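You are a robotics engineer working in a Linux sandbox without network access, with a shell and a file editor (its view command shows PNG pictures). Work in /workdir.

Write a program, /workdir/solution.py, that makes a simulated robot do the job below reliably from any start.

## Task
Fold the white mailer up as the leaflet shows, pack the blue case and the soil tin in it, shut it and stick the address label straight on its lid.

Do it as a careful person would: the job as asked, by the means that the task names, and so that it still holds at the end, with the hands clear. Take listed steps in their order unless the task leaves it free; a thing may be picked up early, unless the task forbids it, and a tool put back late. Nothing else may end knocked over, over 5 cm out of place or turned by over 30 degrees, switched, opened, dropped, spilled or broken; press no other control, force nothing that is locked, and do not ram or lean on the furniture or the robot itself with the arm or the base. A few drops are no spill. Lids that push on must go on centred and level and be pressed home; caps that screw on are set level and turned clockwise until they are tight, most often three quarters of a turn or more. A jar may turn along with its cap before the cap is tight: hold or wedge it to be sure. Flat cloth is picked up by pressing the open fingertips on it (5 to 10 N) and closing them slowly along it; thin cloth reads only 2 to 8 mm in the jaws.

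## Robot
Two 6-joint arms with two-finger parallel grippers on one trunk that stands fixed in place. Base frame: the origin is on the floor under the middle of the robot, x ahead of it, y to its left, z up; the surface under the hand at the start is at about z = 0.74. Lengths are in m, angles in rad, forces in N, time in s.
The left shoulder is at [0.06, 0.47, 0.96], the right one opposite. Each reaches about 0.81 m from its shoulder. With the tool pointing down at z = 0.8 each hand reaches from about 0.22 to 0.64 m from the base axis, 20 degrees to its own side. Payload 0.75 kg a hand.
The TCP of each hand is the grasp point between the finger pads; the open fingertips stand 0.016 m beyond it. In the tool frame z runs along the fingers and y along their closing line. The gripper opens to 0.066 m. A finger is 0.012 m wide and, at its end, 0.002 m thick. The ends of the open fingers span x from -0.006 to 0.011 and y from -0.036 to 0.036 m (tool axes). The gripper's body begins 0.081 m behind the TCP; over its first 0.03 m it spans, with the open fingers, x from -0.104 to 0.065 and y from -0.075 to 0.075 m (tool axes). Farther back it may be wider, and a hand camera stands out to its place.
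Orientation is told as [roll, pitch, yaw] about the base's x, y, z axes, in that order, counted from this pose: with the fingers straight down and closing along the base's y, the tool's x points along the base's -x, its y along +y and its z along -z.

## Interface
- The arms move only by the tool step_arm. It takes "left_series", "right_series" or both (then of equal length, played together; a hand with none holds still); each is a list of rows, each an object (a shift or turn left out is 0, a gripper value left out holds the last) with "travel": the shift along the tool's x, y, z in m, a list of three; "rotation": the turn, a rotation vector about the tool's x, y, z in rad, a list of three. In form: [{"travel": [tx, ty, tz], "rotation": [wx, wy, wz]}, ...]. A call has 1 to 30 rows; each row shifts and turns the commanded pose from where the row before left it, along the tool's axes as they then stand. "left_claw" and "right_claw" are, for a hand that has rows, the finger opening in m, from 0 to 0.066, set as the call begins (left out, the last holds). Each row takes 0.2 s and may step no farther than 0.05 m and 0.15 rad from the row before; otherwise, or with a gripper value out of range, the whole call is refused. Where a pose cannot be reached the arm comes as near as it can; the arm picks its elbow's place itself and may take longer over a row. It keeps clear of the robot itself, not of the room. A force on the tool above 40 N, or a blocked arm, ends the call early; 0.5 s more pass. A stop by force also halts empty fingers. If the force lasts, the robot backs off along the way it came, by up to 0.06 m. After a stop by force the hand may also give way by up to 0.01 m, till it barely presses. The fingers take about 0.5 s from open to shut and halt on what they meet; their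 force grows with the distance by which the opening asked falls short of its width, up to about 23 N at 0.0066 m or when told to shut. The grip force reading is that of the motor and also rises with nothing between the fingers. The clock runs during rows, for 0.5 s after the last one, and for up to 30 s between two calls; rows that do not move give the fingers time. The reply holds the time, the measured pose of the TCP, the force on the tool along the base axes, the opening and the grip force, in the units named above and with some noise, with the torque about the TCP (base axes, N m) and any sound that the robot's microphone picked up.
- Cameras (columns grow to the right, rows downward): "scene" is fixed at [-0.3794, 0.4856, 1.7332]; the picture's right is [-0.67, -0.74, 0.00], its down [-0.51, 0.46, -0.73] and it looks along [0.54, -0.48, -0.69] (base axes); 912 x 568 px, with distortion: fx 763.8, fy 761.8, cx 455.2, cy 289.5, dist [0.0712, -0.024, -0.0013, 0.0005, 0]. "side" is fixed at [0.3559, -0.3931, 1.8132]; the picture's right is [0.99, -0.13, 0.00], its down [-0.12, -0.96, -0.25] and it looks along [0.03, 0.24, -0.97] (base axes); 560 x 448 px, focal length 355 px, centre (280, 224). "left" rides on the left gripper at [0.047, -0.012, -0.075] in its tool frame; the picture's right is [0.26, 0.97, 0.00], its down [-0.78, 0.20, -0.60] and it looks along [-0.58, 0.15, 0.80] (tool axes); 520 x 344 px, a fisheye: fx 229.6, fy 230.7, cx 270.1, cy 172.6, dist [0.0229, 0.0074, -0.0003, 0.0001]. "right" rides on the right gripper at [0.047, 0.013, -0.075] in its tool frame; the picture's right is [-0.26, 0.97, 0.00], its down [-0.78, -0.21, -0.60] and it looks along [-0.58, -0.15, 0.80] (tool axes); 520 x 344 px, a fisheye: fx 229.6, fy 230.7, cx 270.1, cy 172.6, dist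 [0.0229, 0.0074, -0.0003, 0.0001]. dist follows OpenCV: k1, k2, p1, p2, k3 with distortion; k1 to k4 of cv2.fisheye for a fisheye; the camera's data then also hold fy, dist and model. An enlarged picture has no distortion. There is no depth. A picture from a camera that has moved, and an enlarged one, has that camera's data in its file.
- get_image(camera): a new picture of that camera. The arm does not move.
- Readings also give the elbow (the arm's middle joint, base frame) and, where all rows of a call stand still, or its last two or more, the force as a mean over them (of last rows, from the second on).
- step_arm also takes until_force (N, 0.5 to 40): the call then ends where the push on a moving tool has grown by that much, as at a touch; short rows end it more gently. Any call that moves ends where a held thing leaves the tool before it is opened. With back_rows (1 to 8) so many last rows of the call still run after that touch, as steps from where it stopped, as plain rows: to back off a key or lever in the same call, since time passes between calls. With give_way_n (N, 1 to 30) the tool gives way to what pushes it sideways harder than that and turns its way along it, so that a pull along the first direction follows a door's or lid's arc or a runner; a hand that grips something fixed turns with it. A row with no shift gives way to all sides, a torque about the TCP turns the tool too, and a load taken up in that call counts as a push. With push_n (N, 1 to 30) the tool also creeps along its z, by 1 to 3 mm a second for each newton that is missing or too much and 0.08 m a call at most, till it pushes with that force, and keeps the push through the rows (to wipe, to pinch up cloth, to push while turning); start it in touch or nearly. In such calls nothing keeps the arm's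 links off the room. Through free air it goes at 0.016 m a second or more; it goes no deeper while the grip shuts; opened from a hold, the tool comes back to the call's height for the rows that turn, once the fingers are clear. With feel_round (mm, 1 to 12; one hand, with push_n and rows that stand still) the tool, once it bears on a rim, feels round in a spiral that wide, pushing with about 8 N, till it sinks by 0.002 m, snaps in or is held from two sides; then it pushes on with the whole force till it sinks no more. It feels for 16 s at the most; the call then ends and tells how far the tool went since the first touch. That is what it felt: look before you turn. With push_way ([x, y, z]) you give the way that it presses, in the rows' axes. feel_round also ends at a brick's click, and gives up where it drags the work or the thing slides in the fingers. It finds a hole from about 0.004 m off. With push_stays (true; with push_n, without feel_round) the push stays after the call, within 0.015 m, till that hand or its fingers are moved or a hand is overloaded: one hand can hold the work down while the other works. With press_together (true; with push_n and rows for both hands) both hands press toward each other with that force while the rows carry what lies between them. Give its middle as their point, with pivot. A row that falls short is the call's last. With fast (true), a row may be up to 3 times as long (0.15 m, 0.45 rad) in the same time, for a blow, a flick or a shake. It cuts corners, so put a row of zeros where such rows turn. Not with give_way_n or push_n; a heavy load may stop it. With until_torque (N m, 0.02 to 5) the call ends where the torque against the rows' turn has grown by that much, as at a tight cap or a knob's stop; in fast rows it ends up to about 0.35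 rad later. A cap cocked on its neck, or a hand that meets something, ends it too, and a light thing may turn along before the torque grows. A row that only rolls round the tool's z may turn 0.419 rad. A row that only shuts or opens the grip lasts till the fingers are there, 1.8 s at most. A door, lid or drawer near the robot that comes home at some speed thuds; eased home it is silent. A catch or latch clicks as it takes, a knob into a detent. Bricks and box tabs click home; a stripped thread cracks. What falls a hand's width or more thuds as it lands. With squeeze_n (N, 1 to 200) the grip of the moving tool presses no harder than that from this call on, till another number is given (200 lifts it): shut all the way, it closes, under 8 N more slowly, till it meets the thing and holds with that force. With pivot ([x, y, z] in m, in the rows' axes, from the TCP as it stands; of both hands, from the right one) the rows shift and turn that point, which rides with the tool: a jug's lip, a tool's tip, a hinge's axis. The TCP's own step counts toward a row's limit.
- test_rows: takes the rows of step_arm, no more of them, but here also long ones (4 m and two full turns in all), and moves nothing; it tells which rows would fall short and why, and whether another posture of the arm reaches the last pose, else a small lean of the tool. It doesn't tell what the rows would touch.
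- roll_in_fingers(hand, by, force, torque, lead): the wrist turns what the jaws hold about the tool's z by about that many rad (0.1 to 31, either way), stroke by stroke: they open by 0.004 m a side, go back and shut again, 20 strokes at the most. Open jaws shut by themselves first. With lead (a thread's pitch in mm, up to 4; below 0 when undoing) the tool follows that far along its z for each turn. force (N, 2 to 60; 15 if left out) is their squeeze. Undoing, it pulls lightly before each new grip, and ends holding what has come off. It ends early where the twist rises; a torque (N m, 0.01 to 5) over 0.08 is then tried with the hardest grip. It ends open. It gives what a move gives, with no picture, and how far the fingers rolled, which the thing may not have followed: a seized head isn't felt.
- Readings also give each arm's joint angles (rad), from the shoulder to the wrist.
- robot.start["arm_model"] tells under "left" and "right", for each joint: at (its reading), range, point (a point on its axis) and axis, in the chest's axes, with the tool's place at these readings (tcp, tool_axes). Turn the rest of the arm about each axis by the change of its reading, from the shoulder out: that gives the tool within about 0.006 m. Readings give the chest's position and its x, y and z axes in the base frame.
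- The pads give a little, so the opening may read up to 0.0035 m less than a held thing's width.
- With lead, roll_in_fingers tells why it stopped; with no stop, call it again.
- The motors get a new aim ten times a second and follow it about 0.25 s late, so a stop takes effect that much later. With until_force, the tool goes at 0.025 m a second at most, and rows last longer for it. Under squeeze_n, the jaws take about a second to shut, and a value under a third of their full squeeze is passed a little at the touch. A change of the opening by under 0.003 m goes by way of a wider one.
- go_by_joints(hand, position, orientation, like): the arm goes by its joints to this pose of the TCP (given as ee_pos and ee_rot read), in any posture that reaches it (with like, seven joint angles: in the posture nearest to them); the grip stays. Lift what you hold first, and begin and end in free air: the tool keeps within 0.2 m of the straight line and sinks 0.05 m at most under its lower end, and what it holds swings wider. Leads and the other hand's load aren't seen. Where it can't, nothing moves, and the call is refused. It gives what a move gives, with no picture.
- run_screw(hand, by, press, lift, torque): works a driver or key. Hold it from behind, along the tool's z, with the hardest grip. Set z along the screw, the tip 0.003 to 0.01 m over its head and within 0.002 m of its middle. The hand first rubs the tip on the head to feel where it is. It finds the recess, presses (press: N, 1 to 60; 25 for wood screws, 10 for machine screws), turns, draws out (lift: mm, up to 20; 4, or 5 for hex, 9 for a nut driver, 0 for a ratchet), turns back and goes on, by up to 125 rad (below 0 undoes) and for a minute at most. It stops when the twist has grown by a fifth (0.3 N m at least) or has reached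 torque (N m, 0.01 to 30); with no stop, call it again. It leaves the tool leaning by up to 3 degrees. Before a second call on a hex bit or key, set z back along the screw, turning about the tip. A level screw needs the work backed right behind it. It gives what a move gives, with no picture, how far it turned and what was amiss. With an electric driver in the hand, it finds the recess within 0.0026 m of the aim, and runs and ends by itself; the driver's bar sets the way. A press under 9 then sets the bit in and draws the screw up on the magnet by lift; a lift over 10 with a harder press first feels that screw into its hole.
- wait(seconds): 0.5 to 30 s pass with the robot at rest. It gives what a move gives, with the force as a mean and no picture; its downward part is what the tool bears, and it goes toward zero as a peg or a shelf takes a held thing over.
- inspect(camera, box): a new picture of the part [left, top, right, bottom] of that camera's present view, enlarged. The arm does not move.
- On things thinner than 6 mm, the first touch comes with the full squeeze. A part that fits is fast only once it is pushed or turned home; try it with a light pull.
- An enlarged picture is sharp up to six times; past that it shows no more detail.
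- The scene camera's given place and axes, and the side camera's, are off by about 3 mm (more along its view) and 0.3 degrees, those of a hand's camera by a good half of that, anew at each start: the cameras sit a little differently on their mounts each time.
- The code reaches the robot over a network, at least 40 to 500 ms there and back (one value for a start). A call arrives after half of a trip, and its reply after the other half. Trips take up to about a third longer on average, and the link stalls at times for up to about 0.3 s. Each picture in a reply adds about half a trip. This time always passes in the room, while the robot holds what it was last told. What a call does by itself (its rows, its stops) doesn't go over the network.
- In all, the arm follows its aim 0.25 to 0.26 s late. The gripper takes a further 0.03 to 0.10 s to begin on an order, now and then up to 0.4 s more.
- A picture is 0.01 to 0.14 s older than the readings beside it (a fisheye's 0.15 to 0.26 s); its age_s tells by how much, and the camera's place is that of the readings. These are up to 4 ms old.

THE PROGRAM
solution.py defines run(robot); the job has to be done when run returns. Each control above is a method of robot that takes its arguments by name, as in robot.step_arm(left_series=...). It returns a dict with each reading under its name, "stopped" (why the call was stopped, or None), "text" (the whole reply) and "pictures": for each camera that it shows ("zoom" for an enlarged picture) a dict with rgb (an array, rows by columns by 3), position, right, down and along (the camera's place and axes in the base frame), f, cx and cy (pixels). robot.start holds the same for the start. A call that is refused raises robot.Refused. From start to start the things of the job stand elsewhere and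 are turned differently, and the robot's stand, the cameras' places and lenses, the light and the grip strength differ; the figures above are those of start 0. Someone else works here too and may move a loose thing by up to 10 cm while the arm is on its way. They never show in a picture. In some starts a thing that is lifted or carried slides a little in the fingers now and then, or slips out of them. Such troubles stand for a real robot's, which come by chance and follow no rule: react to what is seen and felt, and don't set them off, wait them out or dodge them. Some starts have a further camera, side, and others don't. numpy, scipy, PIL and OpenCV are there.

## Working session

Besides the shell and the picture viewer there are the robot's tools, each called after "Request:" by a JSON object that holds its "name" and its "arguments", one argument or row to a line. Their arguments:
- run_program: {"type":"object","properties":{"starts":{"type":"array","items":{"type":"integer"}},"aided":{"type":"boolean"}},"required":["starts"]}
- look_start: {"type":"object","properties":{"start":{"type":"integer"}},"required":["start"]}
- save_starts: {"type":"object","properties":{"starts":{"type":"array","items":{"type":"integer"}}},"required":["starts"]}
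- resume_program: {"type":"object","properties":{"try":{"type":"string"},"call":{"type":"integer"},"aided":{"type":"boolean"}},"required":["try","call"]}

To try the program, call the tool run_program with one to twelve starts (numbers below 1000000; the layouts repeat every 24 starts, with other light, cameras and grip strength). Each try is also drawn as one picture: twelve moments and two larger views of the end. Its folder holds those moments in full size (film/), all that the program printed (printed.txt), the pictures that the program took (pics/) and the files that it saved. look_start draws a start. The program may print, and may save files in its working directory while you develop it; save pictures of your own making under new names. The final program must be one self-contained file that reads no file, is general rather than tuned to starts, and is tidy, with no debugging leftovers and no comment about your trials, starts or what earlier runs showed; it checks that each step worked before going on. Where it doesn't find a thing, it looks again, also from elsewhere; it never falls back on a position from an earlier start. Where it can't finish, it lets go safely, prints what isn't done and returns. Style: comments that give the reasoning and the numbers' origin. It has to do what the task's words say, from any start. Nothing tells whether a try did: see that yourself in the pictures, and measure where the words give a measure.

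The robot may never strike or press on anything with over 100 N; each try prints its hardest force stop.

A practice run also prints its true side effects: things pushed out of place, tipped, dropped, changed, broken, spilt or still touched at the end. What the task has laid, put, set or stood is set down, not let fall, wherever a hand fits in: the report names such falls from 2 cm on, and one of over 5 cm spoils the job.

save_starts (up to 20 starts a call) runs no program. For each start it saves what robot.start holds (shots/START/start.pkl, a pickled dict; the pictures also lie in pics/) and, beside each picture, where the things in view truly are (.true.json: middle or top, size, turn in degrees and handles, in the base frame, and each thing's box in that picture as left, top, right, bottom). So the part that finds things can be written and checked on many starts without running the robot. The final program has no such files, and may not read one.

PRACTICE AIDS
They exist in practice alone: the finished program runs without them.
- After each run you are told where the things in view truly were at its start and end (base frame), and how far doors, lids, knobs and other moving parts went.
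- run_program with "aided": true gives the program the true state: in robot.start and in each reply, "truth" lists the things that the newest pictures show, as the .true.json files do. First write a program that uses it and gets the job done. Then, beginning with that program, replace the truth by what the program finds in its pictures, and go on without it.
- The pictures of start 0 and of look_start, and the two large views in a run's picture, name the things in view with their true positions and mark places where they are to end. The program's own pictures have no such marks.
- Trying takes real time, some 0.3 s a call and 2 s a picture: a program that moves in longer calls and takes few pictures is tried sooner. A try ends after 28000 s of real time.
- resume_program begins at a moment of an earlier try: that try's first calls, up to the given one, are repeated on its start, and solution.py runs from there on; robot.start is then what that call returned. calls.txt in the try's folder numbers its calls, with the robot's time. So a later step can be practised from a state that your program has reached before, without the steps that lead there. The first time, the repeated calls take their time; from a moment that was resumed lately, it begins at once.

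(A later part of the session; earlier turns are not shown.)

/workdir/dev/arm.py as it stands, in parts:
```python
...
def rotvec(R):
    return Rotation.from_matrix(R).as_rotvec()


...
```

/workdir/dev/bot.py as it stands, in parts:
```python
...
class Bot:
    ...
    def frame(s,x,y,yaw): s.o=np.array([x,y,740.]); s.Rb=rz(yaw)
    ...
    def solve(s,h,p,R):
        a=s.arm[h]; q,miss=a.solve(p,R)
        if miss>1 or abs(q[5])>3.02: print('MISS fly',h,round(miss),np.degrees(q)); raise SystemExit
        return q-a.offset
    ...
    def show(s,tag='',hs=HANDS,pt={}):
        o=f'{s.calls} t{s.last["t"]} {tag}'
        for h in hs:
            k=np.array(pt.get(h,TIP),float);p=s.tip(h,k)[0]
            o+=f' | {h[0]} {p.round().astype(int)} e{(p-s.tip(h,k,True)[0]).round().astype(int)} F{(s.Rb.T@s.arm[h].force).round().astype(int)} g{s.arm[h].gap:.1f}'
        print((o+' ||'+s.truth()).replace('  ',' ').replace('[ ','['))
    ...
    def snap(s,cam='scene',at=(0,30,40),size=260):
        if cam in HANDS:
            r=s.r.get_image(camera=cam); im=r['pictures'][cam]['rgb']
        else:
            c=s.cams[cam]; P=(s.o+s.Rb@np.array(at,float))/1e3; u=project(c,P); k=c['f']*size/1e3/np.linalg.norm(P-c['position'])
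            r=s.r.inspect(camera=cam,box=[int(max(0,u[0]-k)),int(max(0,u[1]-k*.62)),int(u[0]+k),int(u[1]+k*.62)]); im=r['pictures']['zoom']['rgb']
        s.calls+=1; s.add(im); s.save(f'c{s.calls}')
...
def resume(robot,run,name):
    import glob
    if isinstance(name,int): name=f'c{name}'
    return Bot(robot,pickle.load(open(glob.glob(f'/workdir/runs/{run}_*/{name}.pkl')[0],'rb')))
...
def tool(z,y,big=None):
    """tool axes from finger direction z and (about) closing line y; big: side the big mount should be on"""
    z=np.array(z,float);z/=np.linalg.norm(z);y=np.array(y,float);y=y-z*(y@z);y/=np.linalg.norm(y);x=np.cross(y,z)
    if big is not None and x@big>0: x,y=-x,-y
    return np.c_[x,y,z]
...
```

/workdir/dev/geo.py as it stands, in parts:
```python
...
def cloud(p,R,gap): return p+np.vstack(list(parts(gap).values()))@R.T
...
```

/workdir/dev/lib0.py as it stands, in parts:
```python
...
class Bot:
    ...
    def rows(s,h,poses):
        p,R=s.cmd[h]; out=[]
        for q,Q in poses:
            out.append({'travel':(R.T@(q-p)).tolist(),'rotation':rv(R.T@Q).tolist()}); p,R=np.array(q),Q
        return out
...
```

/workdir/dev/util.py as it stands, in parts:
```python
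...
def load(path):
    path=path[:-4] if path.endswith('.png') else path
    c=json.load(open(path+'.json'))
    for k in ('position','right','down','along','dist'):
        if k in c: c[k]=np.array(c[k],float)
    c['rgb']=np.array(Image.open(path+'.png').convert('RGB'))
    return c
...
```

Request:
{"name": "resume_program", "arguments": {
  "try": "066_start14",
  "call": 263,
  "aided": true
}}

```text
start 14: the program ran to its end; ended at 541 s after 8 calls; force stops 0; side effects: none; picture: runs/068_start14/film.png
truly, at the start (base frame, m): white mailer middle [0.324, 0.005, 0.741], turned -89.0 degrees; blue case middle [0.468, -0.297, 0.757], turned 19.0 degrees; white mailer inside top [0.328, 0.005, 0.743], turned -89.0 degrees; soil tin middle [0.494, -0.37, 0.757], turned 19.0 degrees; address label middle [0.312, 0.359, 0.815], turned -76.0 degrees; white mailer left outer wall middle [0.322, 0.127, 0.741], turned to -0.0 degrees (shut 90.0, open 0.0); white mailer left back ear middle [0.409, 0.122, 0.741], turned to 0.0 degrees (shut 90.0, open 0.0); white mailer back wall middle [0.412, 0.006, 0.741], turned to -0.0 degrees (shut 90.0, open 0.0); white mailer left wall top middle [0.322, 0.16, 0.741], turned to 0.0 degrees (shut 90.0, open 0.0); white mailer left front ear middle [0.235, 0.12, 0.741], turned to -0.0 degrees (shut 90.0, open 0.0); white mailer front wall middle [0.236, 0.003, 0.741], turned to 0.0 degrees (shut 90.0, open 0.0); white mailer left inner wall middle [0.321, 0.191, 0.741], turned to 0.0 degrees (shut 90.0, open 0.0); white mailer left lid wing middle [0.498, 0.111, 0.741], turned to 0.0 degrees (shut 90.0, open 0.0); white mailer lid middle [0.498, 0.007, 0.741], turned to -0.0 degrees (shut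 90.0, open 0.0); white mailer right outer wall middle [0.325, -0.118, 0.741], turned to -0.0 degrees (shut 90.0, open 0.0); white mailer right back ear middle [0.412, -0.11, 0.741], turned to 0.0 degrees (shut 90.0, open 0.0)
truly, at the end (base frame, m): white mailer middle [0.358, 0.026, 0.741], turned -103.0 degrees; blue case middle [0.468, -0.297, 0.757], turned 19.0 degrees; white mailer inside top [0.362, 0.025, 0.743], turned -103.0 degrees; soil tin middle [0.494, -0.37, 0.757], turned 19.0 degrees; address label middle [0.312, 0.359, 0.815], turned -76.0 degrees; white mailer left front ear middle [0.343, 0.122, 0.772], turned to 89.5 degrees (shut 90.0, open 0.0); label feeder middle [0.352, 0.368, 0.777], turned -76.0 degrees; white mailer left wall top middle [0.378, 0.114, 0.8], turned to 79.9 degrees (shut 90.0, open 0.0); white mailer left outer wall middle [0.379, 0.117, 0.771], turned to 89.5 degrees (shut 90.0, open 0.0); white mailer right wall top middle [0.337, -0.062, 0.8], turned to 79.5 degrees (shut 90.0, open 0.0); white mailer left inner wall middle [0.377, 0.11, 0.772], turned to 99.2 degrees (shut 90.0, open 0.0); white mailer right back ear middle [0.372, -0.07, 0.772], turned to 89.5 degrees (shut 90.0, open 0.0); white mailer right outer wall middle [0.336, -0.065, 0.771], turned to 89.5 degrees (shut 90.0, open 0.0); white mailer right inner wall middle [0.338, -0.058, 0.772], turned to 99.6 degrees (shut 90.0, open 0.0); white mailer right lid wing middle [0.347, -0.053, 0.776], turned to 97.2 degrees (shut 90.0, open 0.0); white mailer right front ear middle [0.302, -0.053, 0.772], turned to 89.5 degrees (shut 90.0, open 0.0)
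truly, parts that move: white mailer left outer wall turns from 90 (shut) to 0 (open) degrees: -0 at the start, -0 to 89.5 on the way, 89.5 at the end; white mailer left back ear turns from 90 (shut) to 0 (open) degrees: 0 at the start, 0 to 89.5 on the way, 89.5 at the end; white mailer back wall turns from 90 (shut) to 0 (open) degrees: -0 at the start, -0 to 83.5 on the way, 83.5 at the end; white mailer left wall top turns from 90 (shut) to 0 (open) degrees: 0 at the start, 0 to 79.9 on the way, 79.9 at the end; white mailer left front ear turns from 90 (shut) to 0 (open) degrees: -0 at the start, -0 to 89.5 on the way, 89.5 at the end; white mailer front wall turns from 90 (shut) to 0 (open) degrees: 0 at the start, 0 to 83.4 on the way, 83.4 at the end; white mailer left inner wall turns from 90 (shut) to 0 (open) degrees: 0 at the start, 0 to 99.2 on the way, 99.2 at the end; white mailer left lid wing turns from 90 (shut) to 0 (open) degrees: 0 at the start, 0 to 103.1 on the way, 103.1 at the end
{'name': 'white mailer', 'centre': [0.358, 0.026, 0.741], 'size': [0.186, 0.118, 0.003], 'yaw': -103.0, 'tilt': 0, 'foot_top_z': [0.74, 0.743]}
{'name': 'blue case', 'centre': [0.468, -0.297, 0.757], 'size': [0.1, 0.034, 0.018], 'yaw': 19.0, 'tilt': 0, 'foot_top_z': [0.748, 0.766]}
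{'name': 'soil tin', 'centre': [0.494, -0.37, 0.757], 'size': [0.044, 0.044, 0.018], 'yaw': 19.0, 'tilt': 0, 'foot_top_z': [0.748, 0.766]}
{'name': 'address label', 'centre': [0.312, 0.359, 0.815], 'size': [0.07, 0.085, 0.0], 'yaw': -76.0, 'tilt': 0, 'foot_top_z': [0.814, 0.816]}
{'name': 'label feeder', 'centre': [0.352, 0.368, 0.777], 'size': [0.12, 0.118, 0.075], 'yaw': -76.0, 'tilt': 0, 'foot_top_z': [0.74, 0.815]}
```

View /workdir/snap.png

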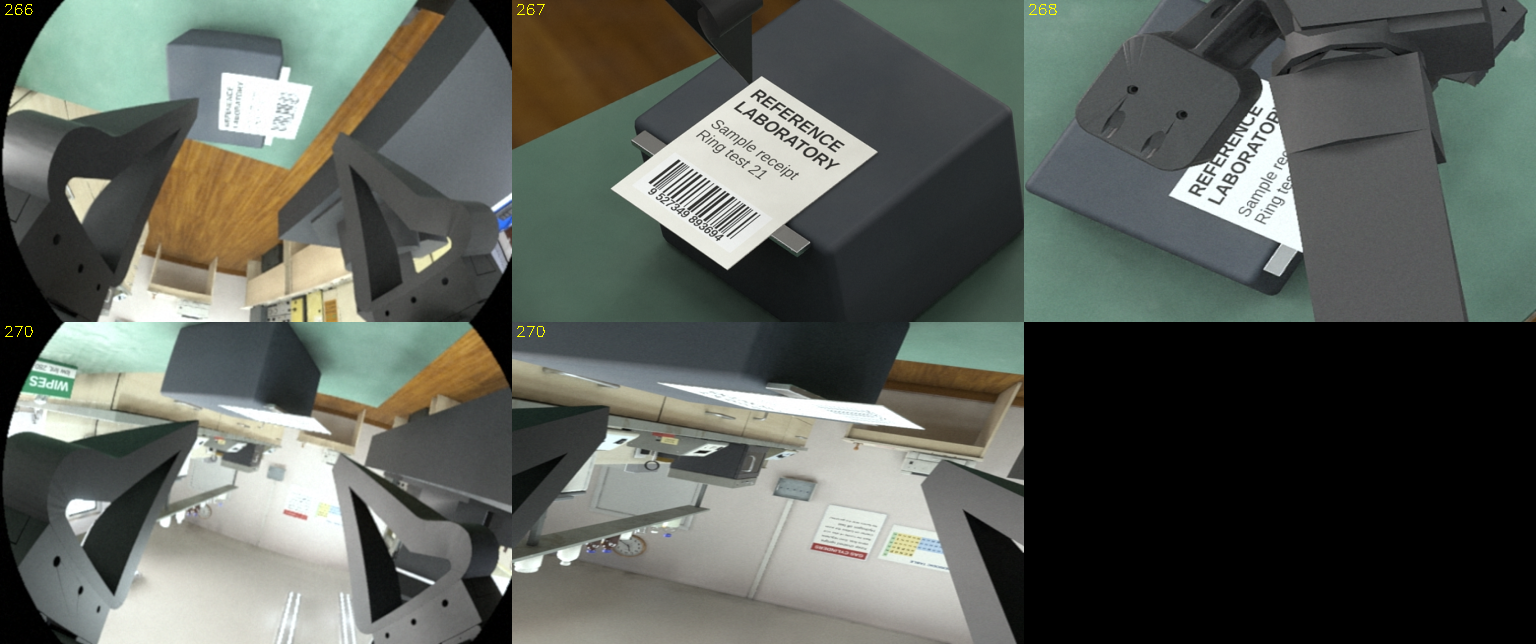

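```bash
cd /workdir; cat > /tmp/t.py <<'E'
import sys; sys.path.insert(0,'/workdir/dev')
from C import *
import json
b=Dry(0,0,0); a=b.arm['left']; print(np.degrees(a.range).round())
Ls=[]
for s in range(24):
    T={}
    for c in ('side','scene','left','right'):
        for t in json.load(open(f'shots/{s}/pics/000_{c}.true.json'))['things']: T[t['name']]=t
    t=T['address label']; Ls.append((1e3*np.array(t['centre']),t['yaw']))
def G(c,yaw,az,el,flip,gx=20):
    # label frame: X right, Y back ; hand from the left, az degrees toward the front
    Q=rz(yaw); z=np.array([np.cos(np.radians(az))*np.cos(np.radians(el)),np.sin(np.radians(az))*np.cos(np.radians(el)),-np.sin(np.radians(el))])
    R=Q@tool(z,Z*flip); p=c+Q@[-gx,-33,0]
    return p-R@TIP,R
for az in (0,15,30,45,60,90,120,150,165,180):
  for el in (20,35,50):
    o=''
    for flip in (1,-1):
        ok=0;mx=0;mn=999
        for c,yaw in Ls:
            p,R=G(c,yaw,az,el,flip,20*np.cos(np.radians(az))); q,m=a.solve(p,R)
            C=geo.cloud(p,R,30); pl=((C[:,0]<170)&(C[:,2]<845)).any(); w=p-200*R[:,2]
            ok+=m<1 and not pl and not(w[0]<200 and w[2]<880)
        p,R=G(np.array([370,0,800.]),-90,az,el,flip); q,m=a.solve(p,R)
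        o+=f' | flip{flip} big{(-R[:,0]).round(1)} ok {ok} box {m:.0f} {np.degrees(q).round()}'
    print(az,el,o)
E
python /tmp/t.py
```

```text
[[-175.  175.]
 [-104.   70.]
 [   2.  178.]
 [-175.  175.]
 [-105.  126.]
 [-175.  175.]]
0 20  | flip1 big[-1. -0. -0.] ok 12 box 0 [ 42.  41. 114. 121.  55. 112.] | flip-1 big[ 1.  0. -0.] ok 24 box 0 [ 41.  42. 113. 120.  55. -67.]
0 35  | flip1 big[-1. -0. -0.] ok 24 box 0 [ 45.  35. 111. 105.  37. 131.] | flip-1 big[ 1.  0. -0.] ok 24 box 0 [ 44.  35. 110. 104.  37. -48.]
0 50  | flip1 big[-1. -0. -0.] ok 24 box 0 [ 49.  32. 105.  68.  27. 171.] | flip-1 big[ 1.  0. -0.] ok 24 box 0 [ 48.  32. 104.  67.  28.  -9.]
15 20  | flip1 big[-1.  -0.3 -0. ] ok 10 box 0 [ 49.  39. 121. 149.  52. 101.] | flip-1 big[ 1.   0.3 -0. ] ok 20 box 0 [ 48.  39. 120. 147.  52. -79.]
15 35  | flip1 big[-1.  -0.3 -0. ] ok 22 box 0 [ 51.  32. 118. 137.  29. 115.] | flip-1 big[1.  0.3 0. ] ok 24 box 0 [ 50.  32. 117. 135.  29. -64.]
15 50  | flip1 big[-1.  -0.3 -0. ] ok 24 box 3 [ 53.  30. 109.  78.  14. 174.] | flip-1 big[ 1.   0.3 -0. ] ok 24 box 0 [ 52.  30. 109.  77.  15.  -4.]
30 20  | flip1 big[-0.9 -0.5 -0. ] ok 5 box 13 [ 58.  38. 124. 174.  52.  91.] | flip-1 big[ 0.9  0.5 -0. ] ok 15 box 8 [ 57.  38. 124. 174.  52. -89.]
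30 35  | flip1 big[-0.9 -0.5 -0. ] ok 19 box 7 [ 58.  31. 120. 174.  26.  92.] | flip-1 big[ 0.9  0.5 -0. ] ok 20 box 1 [ 57.  31. 120. 174.  26. -87.]
30 50  | flip1 big[-0.9 -0.5 -0. ] ok 22 box 0 [  58.   29.  111.   83.    1. -174.] | flip-1 big[ 0.9  0.5 -0. ] ok 22 box 0 [ 57.  29. 111.  84.   2.   4.]
45 20  | flip1 big[-0.7 -0.7 -0. ] ok 4 box 0 [  67.   39.  122. -154.   52.   81.] | flip-1 big[ 0.7  0.7 -0. ] ok 12 box 0 [  66.   39.  122. -155.   52.  -99.]
45 35  | flip1 big[-0.7 -0.7  0. ] ok 12 box 0 [  65.   32.  118. -143.   28.   68.] | flip-1 big[ 0.7  0.7 -0. ] ok 12 box 0 [  65.   32.  118. -145.   28. -111.]
45 50  | flip1 big[-0.7 -0.7 -0. ] ok 16 box 0 [ 63.  29. 110. -79.  12.   3.] | flip-1 big[0.7 0.7 0. ] ok 16 box 8 [  63.   29.  110.  -80.   11. -174.]
60 20  | flip1 big[-0.5 -0.9  0. ] ok 3 box 0 [  74.   41.  115. -126.   54.   69.] | flip-1 big[ 0.5  0.9 -0. ] ok 10 box 0 [  73.   41.  116. -127.   54. -110.]
60 35  | flip1 big[-0.5 -0.9 -0. ] ok 12 box 0 [  71.   34.  112. -110.   35.   51.] | flip-1 big[ 0.5  0.9 -0. ] ok 13 box 0 [  71.   34.  113. -111.   35. -128.]
60 50  | flip1 big[-0.5 -0.9 -0. ] ok 14 box 0 [ 68.  32. 105. -69.  25.   8.] | flip-1 big[ 0.5  0.9 -0. ] ok 15 box 0 [  67.   31.  106.  -70.   25. -172.]
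90 20  | flip1 big[ 0. -1. -0.] ok 5 box 0 [ 81.  50.  91. -84.  69.  48.] | flip-1 big[-0.  1. -0.] ok 4 box 0 [  81.   50.   92.  -84.   69. -131.]
90 35  | flip1 big[ 0. -1.  0.] ok 9 box 0 [ 78.  44.  91. -71.  58.  35.] | flip-1 big[-0.  1. -0.] ok 10 box 0 [  77.   43.   92.  -71.   58. -144.]
90 50  | flip1 big[ 0. -1. -0.] ok 12 box 0 [ 73.  40.  89. -52.  51.  17.] | flip-1 big[-0.  1. -0.] ok 12 box 0 [  73.   39.   90.  -52.   51. -163.]
120 20  | flip1 big[ 0.5 -0.9 -0. ] ok 12 box 0 [ 80.  68.  51. -63.  96.  34.] | flip-1 big[-0.5  0.9 -0. ] ok 3 box 0 [  80.   67.   54.  -63.   96. -145.]
120 35  | flip1 big[ 0.5 -0.9 -0. ] ok 15 box 0 [ 77.  59.  58. -52.  87.  32.] | flip-1 big[-0.5  0.9 -0. ] ok 15 box 0 [  77.   58.   60.  -52.   86. -147.]
120 50  | flip1 big[ 0.5 -0.9 -0. ] ok 18 box 0 [ 73.  53.  63. -40.  79.  26.] | flip-1 big[-0.5  0.9  0. ] ok 18 box 0 [  73.   52.   65.  -40.   78. -153.]
150 20  | flip1 big[ 0.9 -0.5 -0. ] ok 19 box 201 [ 74.  68.  20. -54. 122.  33.] | flip-1 big[-0.9  0.5 -0. ] ok 5 box 202 [  75.   69.   20.  -54.  123. -147.]
150 35  | flip1 big[ 0.9 -0.5 -0. ] ok 22 box 161 [ 72.  69.  20. -42. 118.  34.] | flip-1 big[-0.9  0.5 -0. ] ok 20 box 43 [  73.   69.   11.  -44.  121. -149.]
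150 50  | flip1 big[ 0.9 -0.5 -0. ] ok 23 box 137 [ 70.  69.   3. -40. 125.  19.] | flip-1 big[-0.9  0.5 -0. ] ok 23 box 38 [  70.   69.   21.  -32.  111. -145.]
165 20  | flip1 big[ 1.  -0.3 -0. ] ok 21 box 200 [ 71.  63.  20. -44. 121.  45.] | flip-1 big[-1.   0.3 -0. ] ok 9 box 200 [  72.   63.   20.  -44.  121. -135.]
165 35  | flip1 big[ 1.  -0.3  0. ] ok 24 box 159 [ 70.  64.  20. -33. 120.  47.] | flip-1 big[-1.   0.3 -0. ] ok 24 box 159 [  70.   64.   20.  -33.  120. -133.]
165 50  | flip1 big[ 1.  -0.3 -0. ] ok 24 box 126 [ 67.  67.  20. -25. 117.  48.] | flip-1 big[-1.   0.3  0. ] ok 24 box 126 [  68.   68.   20.  -25.  117. -132.]
180 20  | flip1 big[ 1. -0. -0.] ok 22 box 204 [ 68.  62.  20. -32. 120.  58.] | flip-1 big[-1.  0. -0.] ok 16 box 204 [  68.   62.   20.  -31.  120. -122.]
180 35  | flip1 big[ 1. -0.  0.] ok 24 box 161 [ 66.  62.  20. -23. 119.  61.] | flip-1 big[-1.  0. -0.] ok 24 box 161 [  67.   63.   20.  -23.  119. -119.]
180 50  | flip1 big[ 1. -0. -0.] ok 24 box 126 [ 65.  63.  20. -17. 118.  61.] | flip-1 big[-1.  0. -0.] ok 24 box 125 [  65.   64.   20.  -17.  118. -119.]
```

```bash
cd /workdir; cat > dev/D.py <<'E'
from C import *
def thing(b,n): return [t for t in b.last['truth'] if t['name']==n]
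def lab(b):
    for t in thing(b,'address label'): print('   label',(b.Rb.T@(1e3*np.array(t['centre'])-b.o)).round(),t['yaw'],t['tilt'],t['size'],t['foot_top_z'],[(k,v) for k,v in t.items() if k not in('name','centre','yaw','tilt','size','foot_top_z','box')])
def LR(az,el): return tool((np.cos(np.radians(az))*np.cos(np.radians(el)),np.sin(np.radians(az))*np.cos(np.radians(el)),-np.sin(np.radians(el))),Z,-Y)
def pick(b,az=18,el=28):
    h='left'; R=LR(az,el); p=np.array([-20,-33,74.]); back=R[:,2]*[1,1,0]
    b.fly(left=(p-50*back+50*Z-15*Y,R),claw={h:26}); b.go(left=p-45*back-10*Y,learn=True); b.go(left=p,step=10,hold=1); b.show('at',[h]); lab(b)
    b.snap('scene',at=(0,-10,70),size=80); b.snap('left')
    b.go(left=p,claw={h:0},hold=4); b.show('shut',[h]); lab(b); b.snap('scene',at=(0,-10,70),size=80)
    b.go(left=p+[0,-10,10],step=4,hold=1); b.show('peel',[h]); lab(b); b.snap('scene',at=(0,-10,70),size=80)
    b.go(left=p+[0,-20,50],step=8,hold=1); b.show('up',[h]); lab(b); b.snap('scene',at=(0,-10,100),size=100); b.snap('left')
E
cat > solution.py <<'E'
from sys import path; path.insert(0,'/workdir/dev')
from D import *
def run(robot):
    b=resume(robot,'068',267); b.skip=()
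    b.frame(312,359,-76); pick(b)
E
cat runs/068_start14/calls.txt | tail -9
```

```text
263 526.4 s step_arm
264 531.7 s step_arm
265 537.9 s step_arm
266 538.0 s get_image
267 538.2 s inspect
268 538.4 s inspect
269 541.0 s step_arm
270 541.1 s get_image
271 541.3 s inspect
```

Request:
{"name": "resume_program", "arguments": {
  "try": "068_start14",
  "call": 267,
  "aided": true
}}

```text
start 14: the program ran to its end; ended at 542 s after 1 calls; force stops 0; side effects: none; picture: runs/069_start14/film.png
truly, at the start (base frame, m): white mailer middle [0.324, 0.005, 0.741], turned -89.0 degrees; blue case middle [0.468, -0.297, 0.757], turned 19.0 degrees; white mailer inside top [0.328, 0.005, 0.743], turned -89.0 degrees; soil tin middle [0.494, -0.37, 0.757], turned 19.0 degrees; address label middle [0.312, 0.359, 0.815], turned -76.0 degrees; white mailer left outer wall middle [0.322, 0.127, 0.741], turned to -0.0 degrees (shut 90.0, open 0.0); white mailer left back ear middle [0.409, 0.122, 0.741], turned to 0.0 degrees (shut 90.0, open 0.0); white mailer back wall middle [0.412, 0.006, 0.741], turned to -0.0 degrees (shut 90.0, open 0.0); white mailer left wall top middle [0.322, 0.16, 0.741], turned to 0.0 degrees (shut 90.0, open 0.0); white mailer left front ear middle [0.235, 0.12, 0.741], turned to -0.0 degrees (shut 90.0, open 0.0); white mailer front wall middle [0.236, 0.003, 0.741], turned to 0.0 degrees (shut 90.0, open 0.0); white mailer left inner wall middle [0.321, 0.191, 0.741], turned to 0.0 degrees (shut 90.0, open 0.0); white mailer left lid wing middle [0.498, 0.111, 0.741], turned to 0.0 degrees (shut 90.0, open 0.0); white mailer lid middle [0.498, 0.007, 0.741], turned to -0.0 degrees (shut 90.0, open 0.0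); white mailer right outer wall middle [0.325, -0.118, 0.741], turned to -0.0 degrees (shut 90.0, open 0.0); white mailer right back ear middle [0.412, -0.11, 0.741], turned to 0.0 degrees (shut 90.0, open 0.0)
truly, at the end (base frame, m): white mailer middle [0.358, 0.026, 0.741], turned -103.0 degrees; blue case middle [0.468, -0.297, 0.757], turned 19.0 degrees; white mailer inside top [0.362, 0.025, 0.743], turned -103.0 degrees; soil tin middle [0.494, -0.37, 0.757], turned 19.0 degrees; address label middle [0.312, 0.359, 0.815], turned -76.0 degrees; label feeder middle [0.352, 0.368, 0.777], turned -76.0 degrees; white mailer right wall top middle [0.337, -0.062, 0.8], turned to 79.5 degrees (shut 90.0, open 0.0); white mailer right back ear middle [0.372, -0.07, 0.772], turned to 89.5 degrees (shut 90.0, open 0.0); white mailer right outer wall middle [0.336, -0.065, 0.771], turned to 89.5 degrees (shut 90.0, open 0.0); white mailer right inner wall middle [0.338, -0.058, 0.772], turned to 99.6 degrees (shut 90.0, open 0.0); white mailer right lid wing middle [0.347, -0.053, 0.776], turned to 97.2 degrees (shut 90.0, open 0.0); white mailer right front ear middle [0.302, -0.053, 0.772], turned to 89.5 degrees (shut 90.0, open 0.0); outgoing samples board middle [0.484, -0.342, 0.744], turned 19.0 degrees; white mailer lid middle [0.366, 0.024, 0.797], turned to 98.5 degrees (shut 90.0, open 0.0); white mailer back wall middle [0.418, 0.012, 0.77], turned to 83.5 degrees (shut 90.0, open 0.0); white mailer tuck flap middle [0.306, 0.038, 0.77], turned to 79.8 degrees (shut 90.0, open 0.0)
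truly, parts that move: white mailer left outer wall turns from 90 (shut) to 0 (open) degrees: -0 at the start, -0 to 89.5 on the way, 89.5 at the end; white mailer left back ear turns from 90 (shut) to 0 (open) degrees: 0 at the start, 0 to 89.5 on the way, 89.5 at the end; white mailer back wall turns from 90 (shut) to 0 (open) degrees: -0 at the start, -0 to 83.5 on the way, 83.5 at the end; white mailer left wall top turns from 90 (shut) to 0 (open) degrees: 0 at the start, 0 to 79.9 on the way, 79.9 at the end; white mailer left front ear turns from 90 (shut) to 0 (open) degrees: -0 at the start, -0 to 89.5 on the way, 89.5 at the end; white mailer front wall turns from 90 (shut) to 0 (open) degrees: 0 at the start, 0 to 83.4 on the way, 83.4 at the end; white mailer left inner wall turns from 90 (shut) to 0 (open) degrees: 0 at the start, 0 to 99.2 on the way, 99.2 at the end; white mailer left lid wing turns from 90 (shut) to 0 (open) degrees: 0 at the start, 0 to 103.1 on the way, 103.1 at the end
   >> left hand out of reach, approached as far as the arm can: row 13 (row 13: the arm would meet the robot's body; short by 0.002 m and 0.087 rad)
268 t541.6 short | l [-50 -80 117] e[12 -19 -7] F[0 2 0] g26.0 | r [555 -88 151] e[1 0 1] F[-1 1 -1] g0.0 || box[334 -36  1]-103 RLW=97 L=98 BW=84 TF=80
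```

View /workdir/snap.png

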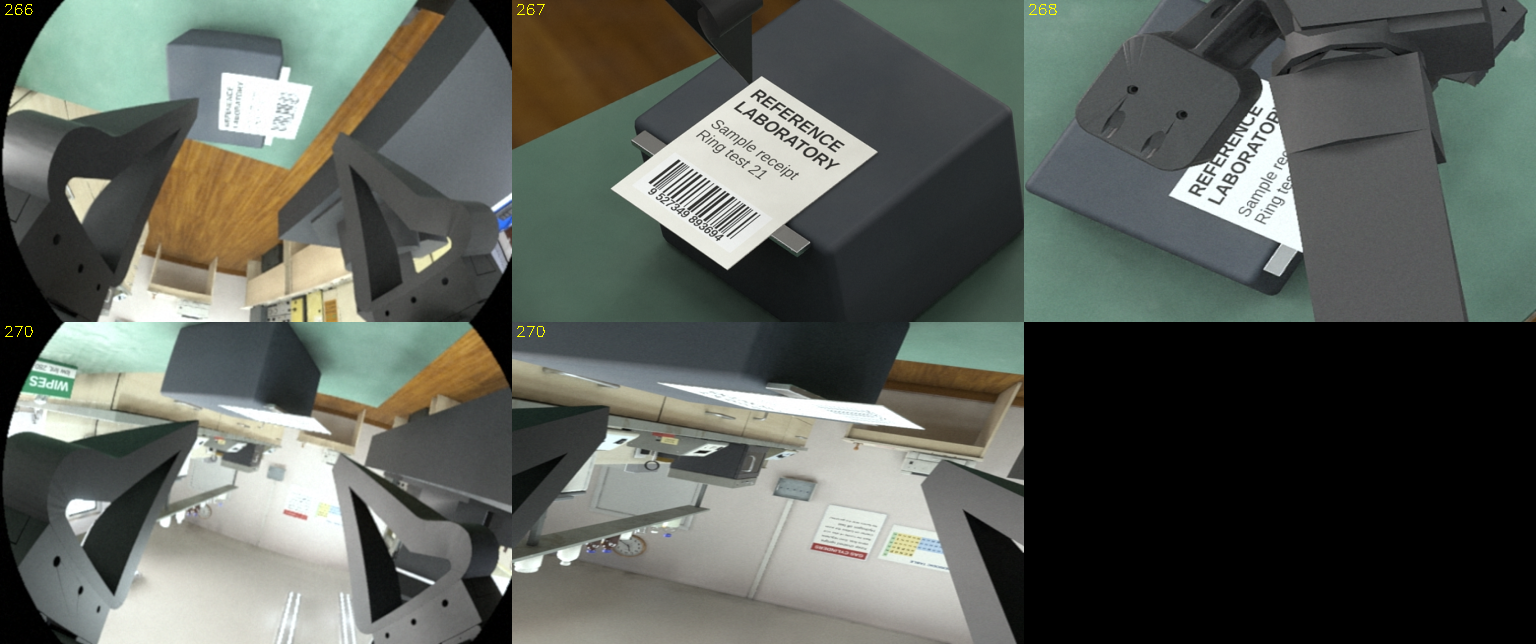

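```bash
cd /workdir; sed -i 's/-np.sin(np.radians(el))),Z,-Y)/-np.sin(np.radians(el))),Z,Y)/; s/p-50\*back+50\*Z-15\*Y/p-45*back+50*Z/; s/p-45\*back-10\*Y/p-40*back/' dev/D.py
```

```text
(no output)
```

Request:
{"name": "resume_program", "arguments": {
  "try": "068_start14",
  "call": 267,
  "aided": true
}}

```text
start 14: the program ran to its end; ended at 543 s after 1 calls; force stops 0; side effects: none; picture: runs/070_start14/film.png
truly, at the start (base frame, m): white mailer middle [0.324, 0.005, 0.741], turned -89.0 degrees; blue case middle [0.468, -0.297, 0.757], turned 19.0 degrees; white mailer inside top [0.328, 0.005, 0.743], turned -89.0 degrees; soil tin middle [0.494, -0.37, 0.757], turned 19.0 degrees; address label middle [0.312, 0.359, 0.815], turned -76.0 degrees; white mailer left outer wall middle [0.322, 0.127, 0.741], turned to -0.0 degrees (shut 90.0, open 0.0); white mailer left back ear middle [0.409, 0.122, 0.741], turned to 0.0 degrees (shut 90.0, open 0.0); white mailer back wall middle [0.412, 0.006, 0.741], turned to -0.0 degrees (shut 90.0, open 0.0); white mailer left wall top middle [0.322, 0.16, 0.741], turned to 0.0 degrees (shut 90.0, open 0.0); white mailer left front ear middle [0.235, 0.12, 0.741], turned to -0.0 degrees (shut 90.0, open 0.0); white mailer front wall middle [0.236, 0.003, 0.741], turned to 0.0 degrees (shut 90.0, open 0.0); white mailer left inner wall middle [0.321, 0.191, 0.741], turned to 0.0 degrees (shut 90.0, open 0.0); white mailer left lid wing middle [0.498, 0.111, 0.741], turned to 0.0 degrees (shut 90.0, open 0.0); white mailer lid middle [0.498, 0.007, 0.741], turned to -0.0 degrees (shut 90.0, open 0.0); white mailer right outer wall middle [0.325, -0.118, 0.741], turned to -0.0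 degrees (shut 90.0, open 0.0); white mailer right back ear middle [0.412, -0.11, 0.741], turned to 0.0 degrees (shut 90.0, open 0.0)
truly, at the end (base frame, m): white mailer middle [0.358, 0.026, 0.741], turned -103.0 degrees; blue case middle [0.468, -0.297, 0.757], turned 19.0 degrees; white mailer inside top [0.362, 0.025, 0.743], turned -103.0 degrees; soil tin middle [0.494, -0.37, 0.757], turned 19.0 degrees; address label middle [0.312, 0.359, 0.815], turned -76.0 degrees; label feeder middle [0.352, 0.368, 0.777], turned -76.0 degrees; white mailer right wall top middle [0.337, -0.062, 0.8], turned to 79.5 degrees (shut 90.0, open 0.0); white mailer right back ear middle [0.372, -0.07, 0.772], turned to 89.5 degrees (shut 90.0, open 0.0); white mailer right outer wall middle [0.336, -0.065, 0.771], turned to 89.5 degrees (shut 90.0, open 0.0); white mailer right inner wall middle [0.338, -0.058, 0.772], turned to 99.6 degrees (shut 90.0, open 0.0); white mailer right lid wing middle [0.347, -0.053, 0.776], turned to 97.2 degrees (shut 90.0, open 0.0); white mailer right front ear middle [0.302, -0.053, 0.772], turned to 89.5 degrees (shut 90.0, open 0.0); outgoing samples board middle [0.484, -0.342, 0.744], turned 19.0 degrees; white mailer lid middle [0.366, 0.024, 0.797], turned to 98.5 degrees (shut 90.0, open 0.0); white mailer back wall middle [0.418, 0.012, 0.77], turned to 83.5 degrees (shut 90.0, open 0.0); white mailer tuck flap middle [0.306, 0.038, 0.77], turned to 79.8 degrees (shut 90.0, open 0.0)
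truly, parts that move: white mailer left outer wall turns from 90 (shut) to 0 (open) degrees: -0 at the start, -0 to 89.5 on the way, 89.5 at the end; white mailer left back ear turns from 90 (shut) to 0 (open) degrees: 0 at the start, 0 to 89.5 on the way, 89.5 at the end; white mailer back wall turns from 90 (shut) to 0 (open) degrees: -0 at the start, -0 to 83.5 on the way, 83.5 at the end; white mailer left wall top turns from 90 (shut) to 0 (open) degrees: 0 at the start, 0 to 79.9 on the way, 79.9 at the end; white mailer left front ear turns from 90 (shut) to 0 (open) degrees: -0 at the start, -0 to 89.5 on the way, 89.5 at the end; white mailer front wall turns from 90 (shut) to 0 (open) degrees: 0 at the start, 0 to 83.4 on the way, 83.4 at the end; white mailer left inner wall turns from 90 (shut) to 0 (open) degrees: 0 at the start, 0 to 99.2 on the way, 99.2 at the end; white mailer left lid wing turns from 90 (shut) to 0 (open) degrees: 0 at the start, 0 to 103.1 on the way, 103.1 at the end
   >> left hand out of reach, approached as far as the arm can: row 18 (row 18: the arm would meet the robot's body; short by 0.005 m and 0.122 rad)
268 t542.6 short | l [-37 -66 123] e[21 -21 -1] F[0 1 2] g26.0 | r [555 -88 151] e[1 0 1] F[-1 1 -1] g0.0 || box[334 -36  1]-103 RLW=97 L=98 BW=84 TF=80
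```

View /workdir/snap.png

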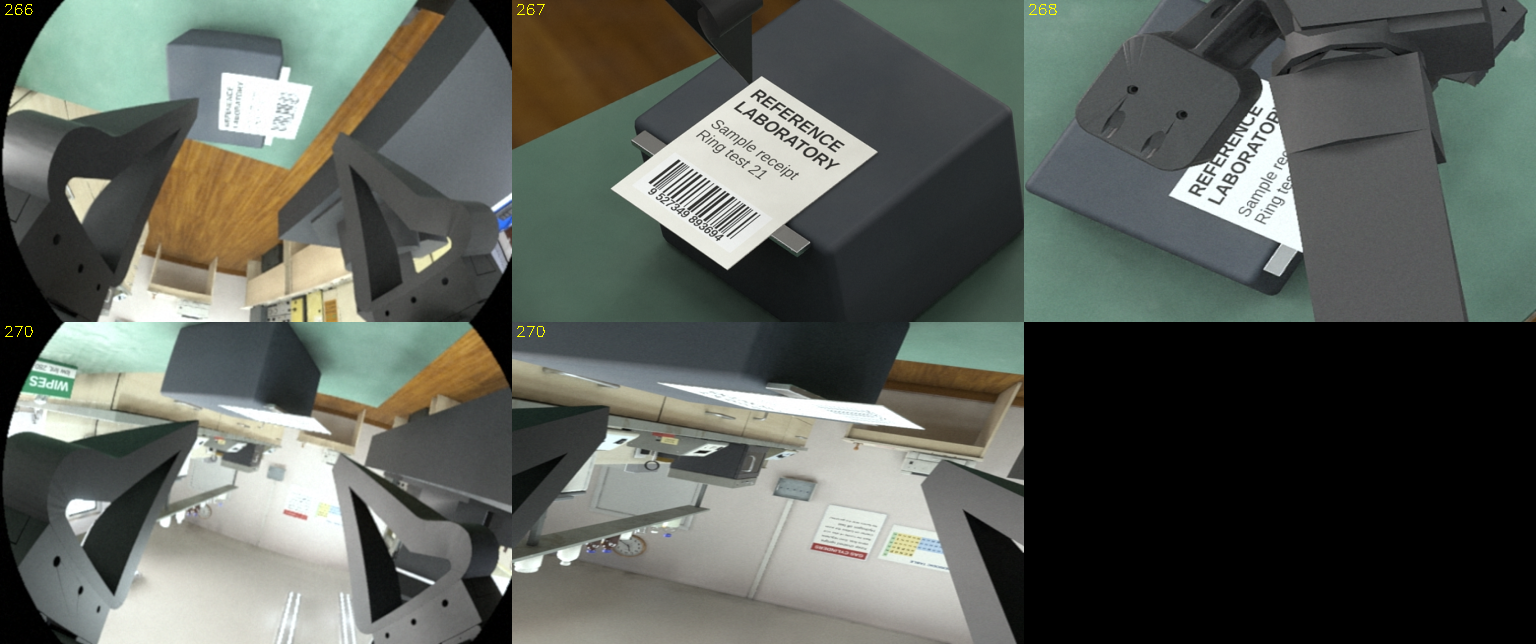

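```bash
cd /workdir; cat > solution.py <<'E'
from sys import path; path.insert(0,'/workdir/dev')
from D import *
def test(b,h,p,R):
    a=b.arm[h]; q,m=a.solve(p,R)
    if m>1: return 'k',q
    cur=a.aim; rows=[]
    for u in np.linspace(0,1,7)[1:]:
        P,T=a.fk(a.goal+(q-a.goal)*u); rows.append(dict(travel=(cur[1].T@(P-cur[0])/1e3).tolist(),rotation=rotvec(cur[1].T@T).tolist())); cur=P,T
    r=b.r.test_rows(**{h+'_series':rows}); return r['text'],q
def run(robot):
    b=resume(robot,'068',267); log=[]; seen=0
    for c,yaw in (((312,359),-76),((299,265),-96),((310,457),-70),((301,206),-92)):
        print(c,yaw)
        for el in (15,30,45,60):
            o=f' el{el}'
            for az in (-20,0,20,45,70,90,120,150,180):
                o+=f' {az}:'
                for flip in (1,-1):
                    Q=rz(yaw); R=Q@LR(az,el); R=R if R[2,1]*flip>0 else R@rz(180)
                    p=np.array([*c,815])+Q@[-20*np.cos(np.radians(az)),-33,0]
                    t,q=test(b,'left',p-R@TIP,R); log.append((c,yaw,el,az,flip,t,q))
                    o+='k' if t=='k' else 'b' if 'body' in t else 'x' if 'short' in t and 'row ' in t else '.'
            print(o)
    pickle.dump(log,open('log.pkl','wb'))
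E

```

```text
(no output)
```

Request:
{"name": "resume_program", "arguments": {
  "try": "068_start14",
  "call": 267
}}

```text
start 14: the program ran to its end; ended at 574 s after 279 calls; force stops 0; side effects: none; picture: runs/071_start14/film.png
truly, at the start (base frame, m): white mailer middle [0.324, 0.005, 0.741], turned -89.0 degrees; blue case middle [0.468, -0.297, 0.757], turned 19.0 degrees; white mailer inside top [0.328, 0.005, 0.743], turned -89.0 degrees; soil tin middle [0.494, -0.37, 0.757], turned 19.0 degrees; address label middle [0.312, 0.359, 0.815], turned -76.0 degrees; white mailer left outer wall middle [0.322, 0.127, 0.741], turned to -0.0 degrees (shut 90.0, open 0.0); white mailer left back ear middle [0.409, 0.122, 0.741], turned to 0.0 degrees (shut 90.0, open 0.0); white mailer back wall middle [0.412, 0.006, 0.741], turned to -0.0 degrees (shut 90.0, open 0.0); white mailer left wall top middle [0.322, 0.16, 0.741], turned to 0.0 degrees (shut 90.0, open 0.0); white mailer left front ear middle [0.235, 0.12, 0.741], turned to -0.0 degrees (shut 90.0, open 0.0); white mailer front wall middle [0.236, 0.003, 0.741], turned to 0.0 degrees (shut 90.0, open 0.0); white mailer left inner wall middle [0.321, 0.191, 0.741], turned to 0.0 degrees (shut 90.0, open 0.0); white mailer left lid wing middle [0.498, 0.111, 0.741], turned to 0.0 degrees (shut 90.0, open 0.0); white mailer lid middle [0.498, 0.007, 0.741], turned to -0.0 degrees (shut 90.0, open 0.0); white mailer right outer wall middle [0.325, -0.118, 0.741], turned to -0.0 degrees (shut 90.0, open 0.0); white mailer right back ear middle [0.412, -0.11, 0.741], turned to 0.0 degrees (shut 90.0, open 0.0)
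truly, at the end (base frame, m): white mailer middle [0.358, 0.026, 0.741], turned -103.0 degrees; blue case middle [0.468, -0.297, 0.757], turned 19.0 degrees; white mailer inside top [0.362, 0.025, 0.743], turned -103.0 degrees; soil tin middle [0.494, -0.37, 0.757], turned 19.0 degrees; address label middle [0.312, 0.359, 0.815], turned -76.0 degrees; white mailer right wall top middle [0.337, -0.062, 0.8], turned to 79.5 degrees (shut 90.0, open 0.0); label feeder middle [0.352, 0.368, 0.777], turned -76.0 degrees; white mailer right back ear middle [0.372, -0.07, 0.772], turned to 89.5 degrees (shut 90.0, open 0.0); white mailer right outer wall middle [0.336, -0.065, 0.771], turned to 89.5 degrees (shut 90.0, open 0.0); white mailer right inner wall middle [0.338, -0.058, 0.772], turned to 99.6 degrees (shut 90.0, open 0.0); white mailer right lid wing middle [0.347, -0.053, 0.776], turned to 97.2 degrees (shut 90.0, open 0.0); white mailer right front ear middle [0.302, -0.053, 0.772], turned to 89.5 degrees (shut 90.0, open 0.0); white mailer left wall top middle [0.378, 0.114, 0.8], turned to 79.9 degrees (shut 90.0, open 0.0); outgoing samples board middle [0.484, -0.342, 0.744], turned 19.0 degrees; white mailer left front ear middle [0.343, 0.122, 0.772], turned to 89.5 degrees (shut 90.0, open 0.0); white mailer lid middle [0.366, 0.024, 0.797], turned to 98.5 degrees (shut 90.0, open 0.0)
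truly, parts that move: white mailer left outer wall turns from 90 (shut) to 0 (open) degrees: -0 at the start, -0 to 89.5 on the way, 89.5 at the end; white mailer left back ear turns from 90 (shut) to 0 (open) degrees: 0 at the start, 0 to 89.5 on the way, 89.5 at the end; white mailer back wall turns from 90 (shut) to 0 (open) degrees: -0 at the start, -0 to 83.5 on the way, 83.5 at the end; white mailer left wall top turns from 90 (shut) to 0 (open) degrees: 0 at the start, 0 to 79.9 on the way, 79.9 at the end; white mailer left front ear turns from 90 (shut) to 0 (open) degrees: -0 at the start, -0 to 89.5 on the way, 89.5 at the end; white mailer front wall turns from 90 (shut) to 0 (open) degrees: 0 at the start, 0 to 83.4 on the way, 83.4 at the end; white mailer left inner wall turns from 90 (shut) to 0 (open) degrees: 0 at the start, 0 to 99.2 on the way, 99.2 at the end; white mailer left lid wing turns from 90 (shut) to 0 (open) degrees: 0 at the start, 0 to 103.1 on the way, 103.1 at the end
(312, 359) -76
 el15 -20:.. 0:b. 20:bb 45:kb 70:bb 90:bb 120:bb 150:.b 180:..
 el30 -20:.. 0:b. 20:bb 45:kk 70:bb 90:bb 120:.b 150:.. 180:..
 el45 -20:.. 0:b. 20:b. 45:bb 70:bb 90:bb 120:.. 150:.. 180:..
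 el60 -20:.. 0:.. 20:.. 45:.. 70:.. 90:.. 120:.. 150:.. 180:..
(299, 265) -96
 el15 -20:.. 0:b. 20:b. 45:bb 70:bb 90:bb 120:bb 150:bb 180:.b
 el30 -20:.. 0:.. 20:b. 45:bb 70:bb 90:bb 120:bb 150:.b 180:..
 el45 -20:.. 0:.. 20:.. 45:.. 70:bb 90:bb 120:bb 150:.. 180:..
 el60 -20:.. 0:.. 20:.. 45:.. 70:.. 90:.. 120:.. 150:.. 180:..
(310, 457) -70
 el15 -20:b. 0:b. 20:bb 45:bb 70:kk 90:bb 120:bb 150:.b 180:..
 el30 -20:.. 0:b. 20:b. 45:bb 70:kk 90:bb 120:.b 150:.. 180:..
 el45 -20:.. 0:b. 20:b. 45:bb 70:kk 90:bb 120:.b 150:.. 180:..
 el60 -20:.. 0:b. 20:b. 45:bb 70:bb 90:.b 120:.. 150:.. 180:..
(301, 206) -92
 el15 -20:.. 0:b. 20:b. 45:bb 70:bb 90:bb 120:bb 150:bb 180:.b
 el30 -20:.. 0:.. 20:.. 45:bb 70:bb 90:bb 120:bb 150:.. 180:..
 el45 -20:.. 0:.. 20:.. 45:b. 70:bb 90:bb 120:bb 150:.. 180:..
 el60 -20:.. 0:.. 20:.. 45:.. 70:.. 90:.. 120:.. 150:.. 180:..
```

```bash
cd /workdir; python -c "
import pickle,numpy as np
L=pickle.load(open('runs/071_start14/log.pkl','rb'))
seen=set()
for e in L:
    k=''.join(c for c in e[5] if not c.isdigit())[:200]
    if k not in seen and len(seen)<6: seen.add(k); print(e[:5],np.degrees(e[6]).round(),e[5][:900])
"
```

```text
((312, 359), -76, 15, -20, 1) [-24.  36. 138.  58.  78.  96.] every row is in reach
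((312, 359), -76, 15, 0, 1) [-32.  36. 150.  73.  73.  84.] left hand would fall short: row 5, 6 (row 5: the arm would meet the robot's body; short by 0.004 m and 0.14 rad; no clear posture reaches the last pose from here; it does with the tool turned by [-0.017, 0.122, -0.506] rad about the base axes)
((312, 359), -76, 15, 20, 1) [-36.  42. 163.  94.  75.  65.] left hand would fall short: row 4, 5, 6 (row 4: the arm would meet the robot's body; short by 0.002 m and 0.122 rad; no clear posture reaches the last pose from here)
((312, 359), -76, 15, 20, -1) [ -36.   41.  162.   94.   75. -114.] left hand would fall short: row 6 (row 6: the arm would meet the robot's body; short by 0.019 m and 0.262 rad; no clear posture reaches the last pose from here; it does with the tool turned by [-0.035, 0.052, -0.262] rad about the base axes)
((312, 359), -76, 15, 45, 1) [ -0.  69. 173. 141. 125.  55.] k
((312, 359), -76, 15, 70, 1) [  83.   47.  167. -109.   84.  123.] left hand would fall short: row 5, 6 (row 5: the arm would meet the robot's body; short by 0.017 m and 0.367 rad; no clear posture reaches the last pose from here)
```

```bash
cd /workdir; sed -i 's/def pick(b,az=18,el=28)/def pick(b,az=3,el=30)/; s/p=np.array(\[-20,-33,74.\])/p=np.array([-22,-37,73.])/; s/claw={h:26}); b.go(left=p-40/claw={h:22}); b.go(left=p-40/' dev/D.py; cat > solution.py <<'E'
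from sys import path; path.insert(0,'/workdir/dev')
from D import *
def run(robot):
    b=resume(robot,'068',267); b.skip=()
    b.frame(312,359,-76); pick(b)
E
```

```text
(no output)
```

Request:
{"name": "resume_program", "arguments": {
  "try": "068_start14",
  "call": 267,
  "aided": true
}}

```text
start 14: the program ran to its end; ended at 552 s after 12 calls; force stops 0; side effects: post label is still touched; picture: runs/072_start14/film.png
truly, at the start (base frame, m): white mailer middle [0.324, 0.005, 0.741], turned -89.0 degrees; blue case middle [0.468, -0.297, 0.757], turned 19.0 degrees; white mailer inside top [0.328, 0.005, 0.743], turned -89.0 degrees; soil tin middle [0.494, -0.37, 0.757], turned 19.0 degrees; address label middle [0.312, 0.359, 0.815], turned -76.0 degrees; white mailer left outer wall middle [0.322, 0.127, 0.741], turned to -0.0 degrees (shut 90.0, open 0.0); white mailer left back ear middle [0.409, 0.122, 0.741], turned to 0.0 degrees (shut 90.0, open 0.0); white mailer back wall middle [0.412, 0.006, 0.741], turned to -0.0 degrees (shut 90.0, open 0.0); white mailer left wall top middle [0.322, 0.16, 0.741], turned to 0.0 degrees (shut 90.0, open 0.0); white mailer left front ear middle [0.235, 0.12, 0.741], turned to -0.0 degrees (shut 90.0, open 0.0); white mailer front wall middle [0.236, 0.003, 0.741], turned to 0.0 degrees (shut 90.0, open 0.0); white mailer left inner wall middle [0.321, 0.191, 0.741], turned to 0.0 degrees (shut 90.0, open 0.0); white mailer left lid wing middle [0.498, 0.111, 0.741], turned to 0.0 degrees (shut 90.0, open 0.0); white mailer lid middle [0.498, 0.007, 0.741], turned to -0.0 degrees (shut 90.0, open 0.0); white mailer right outer wall middle [0.325, -0.118, 0.741], turned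 to -0.0 degrees (shut 90.0, open 0.0); white mailer right back ear middle [0.412, -0.11, 0.741], turned to 0.0 degrees (shut 90.0, open 0.0)
truly, at the end (base frame, m): white mailer middle [0.358, 0.026, 0.741], turned -103.0 degrees; blue case middle [0.468, -0.297, 0.757], turned 19.0 degrees; white mailer inside top [0.362, 0.025, 0.743], turned -103.0 degrees; soil tin middle [0.494, -0.37, 0.757], turned 19.0 degrees; address label middle [0.289, 0.36, 0.851], turned -76.0 degrees; label feeder middle [0.352, 0.368, 0.777], turned -76.0 degrees; white mailer right wall top middle [0.337, -0.062, 0.8], turned to 79.5 degrees (shut 90.0, open 0.0); white mailer right back ear middle [0.372, -0.07, 0.772], turned to 89.5 degrees (shut 90.0, open 0.0); white mailer right outer wall middle [0.336, -0.065, 0.771], turned to 89.5 degrees (shut 90.0, open 0.0); white mailer right inner wall middle [0.338, -0.058, 0.772], turned to 99.6 degrees (shut 90.0, open 0.0); white mailer right lid wing middle [0.347, -0.053, 0.776], turned to 97.2 degrees (shut 90.0, open 0.0); white mailer right front ear middle [0.302, -0.053, 0.772], turned to 89.5 degrees (shut 90.0, open 0.0); outgoing samples board middle [0.484, -0.342, 0.744], turned 19.0 degrees; white mailer lid middle [0.366, 0.024, 0.797], turned to 98.5 degrees (shut 90.0, open 0.0); white mailer back wall middle [0.418, 0.012, 0.77], turned to 83.5 degrees (shut 90.0, open 0.0); white mailer tuck flap middle [0.306, 0.038, 0.77], turned to 79.8 degrees (shut 90.0, open 0.0)
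truly, parts that move: white mailer left outer wall turns from 90 (shut) to 0 (open) degrees: -0 at the start, -0 to 89.5 on the way, 89.5 at the end; white mailer left back ear turns from 90 (shut) to 0 (open) degrees: 0 at the start, 0 to 89.5 on the way, 89.5 at the end; white mailer back wall turns from 90 (shut) to 0 (open) degrees: -0 at the start, -0 to 83.5 on the way, 83.5 at the end; white mailer left wall top turns from 90 (shut) to 0 (open) degrees: 0 at the start, 0 to 79.9 on the way, 79.9 at the end; white mailer left front ear turns from 90 (shut) to 0 (open) degrees: -0 at the start, -0 to 89.5 on the way, 89.5 at the end; white mailer front wall turns from 90 (shut) to 0 (open) degrees: 0 at the start, 0 to 83.4 on the way, 83.4 at the end; white mailer left inner wall turns from 90 (shut) to 0 (open) degrees: 0 at the start, 0 to 99.2 on the way, 99.2 at the end; white mailer left lid wing turns from 90 (shut) to 0 (open) degrees: 0 at the start, 0 to 103.1 on the way, 103.1 at the end
270 t545.6 at | l [-22 -36 74] e[0 1 1] F[-1 2 -2] g21.8 || box[334 -36  1]-103 RLW=97 L=98 BW=84 TF=80
   label [ 0.  0. 75.] -76.0 0 [0.07, 0.085, 0.0] [0.814, 0.816] []
273 t547.7 shut | l [-21 -36 75] e[1 1 2] F[-6 1 12] g0.5 || box[334 -36  1]-103 RLW=97 L=98 BW=84 TF=80
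   label [ 0.  0. 80.] -76.0 0 [0.07, 0.085, 0.0] [0.813, 0.827] []
275 t549.6 peel | l [-21 -48 84] e[1 -1 1] F[0 2 -2] g0.0 || box[334 -36  1]-103 RLW=97 L=98 BW=84 TF=80
   label [  0. -11.  83.] -76.0 11 [0.07, 0.085, 0.0] [0.812, 0.834] []
277 t551.9 up | l [-23 -58 124] e[-1 -1 1] F[0 2 -2] g0.0 || box[334 -36  1]-103 RLW=97 L=98 BW=84 TF=80
   label [ -7. -22. 111.] -76.0 37 [0.07, 0.085, 0.0] [0.827, 0.875] []
```

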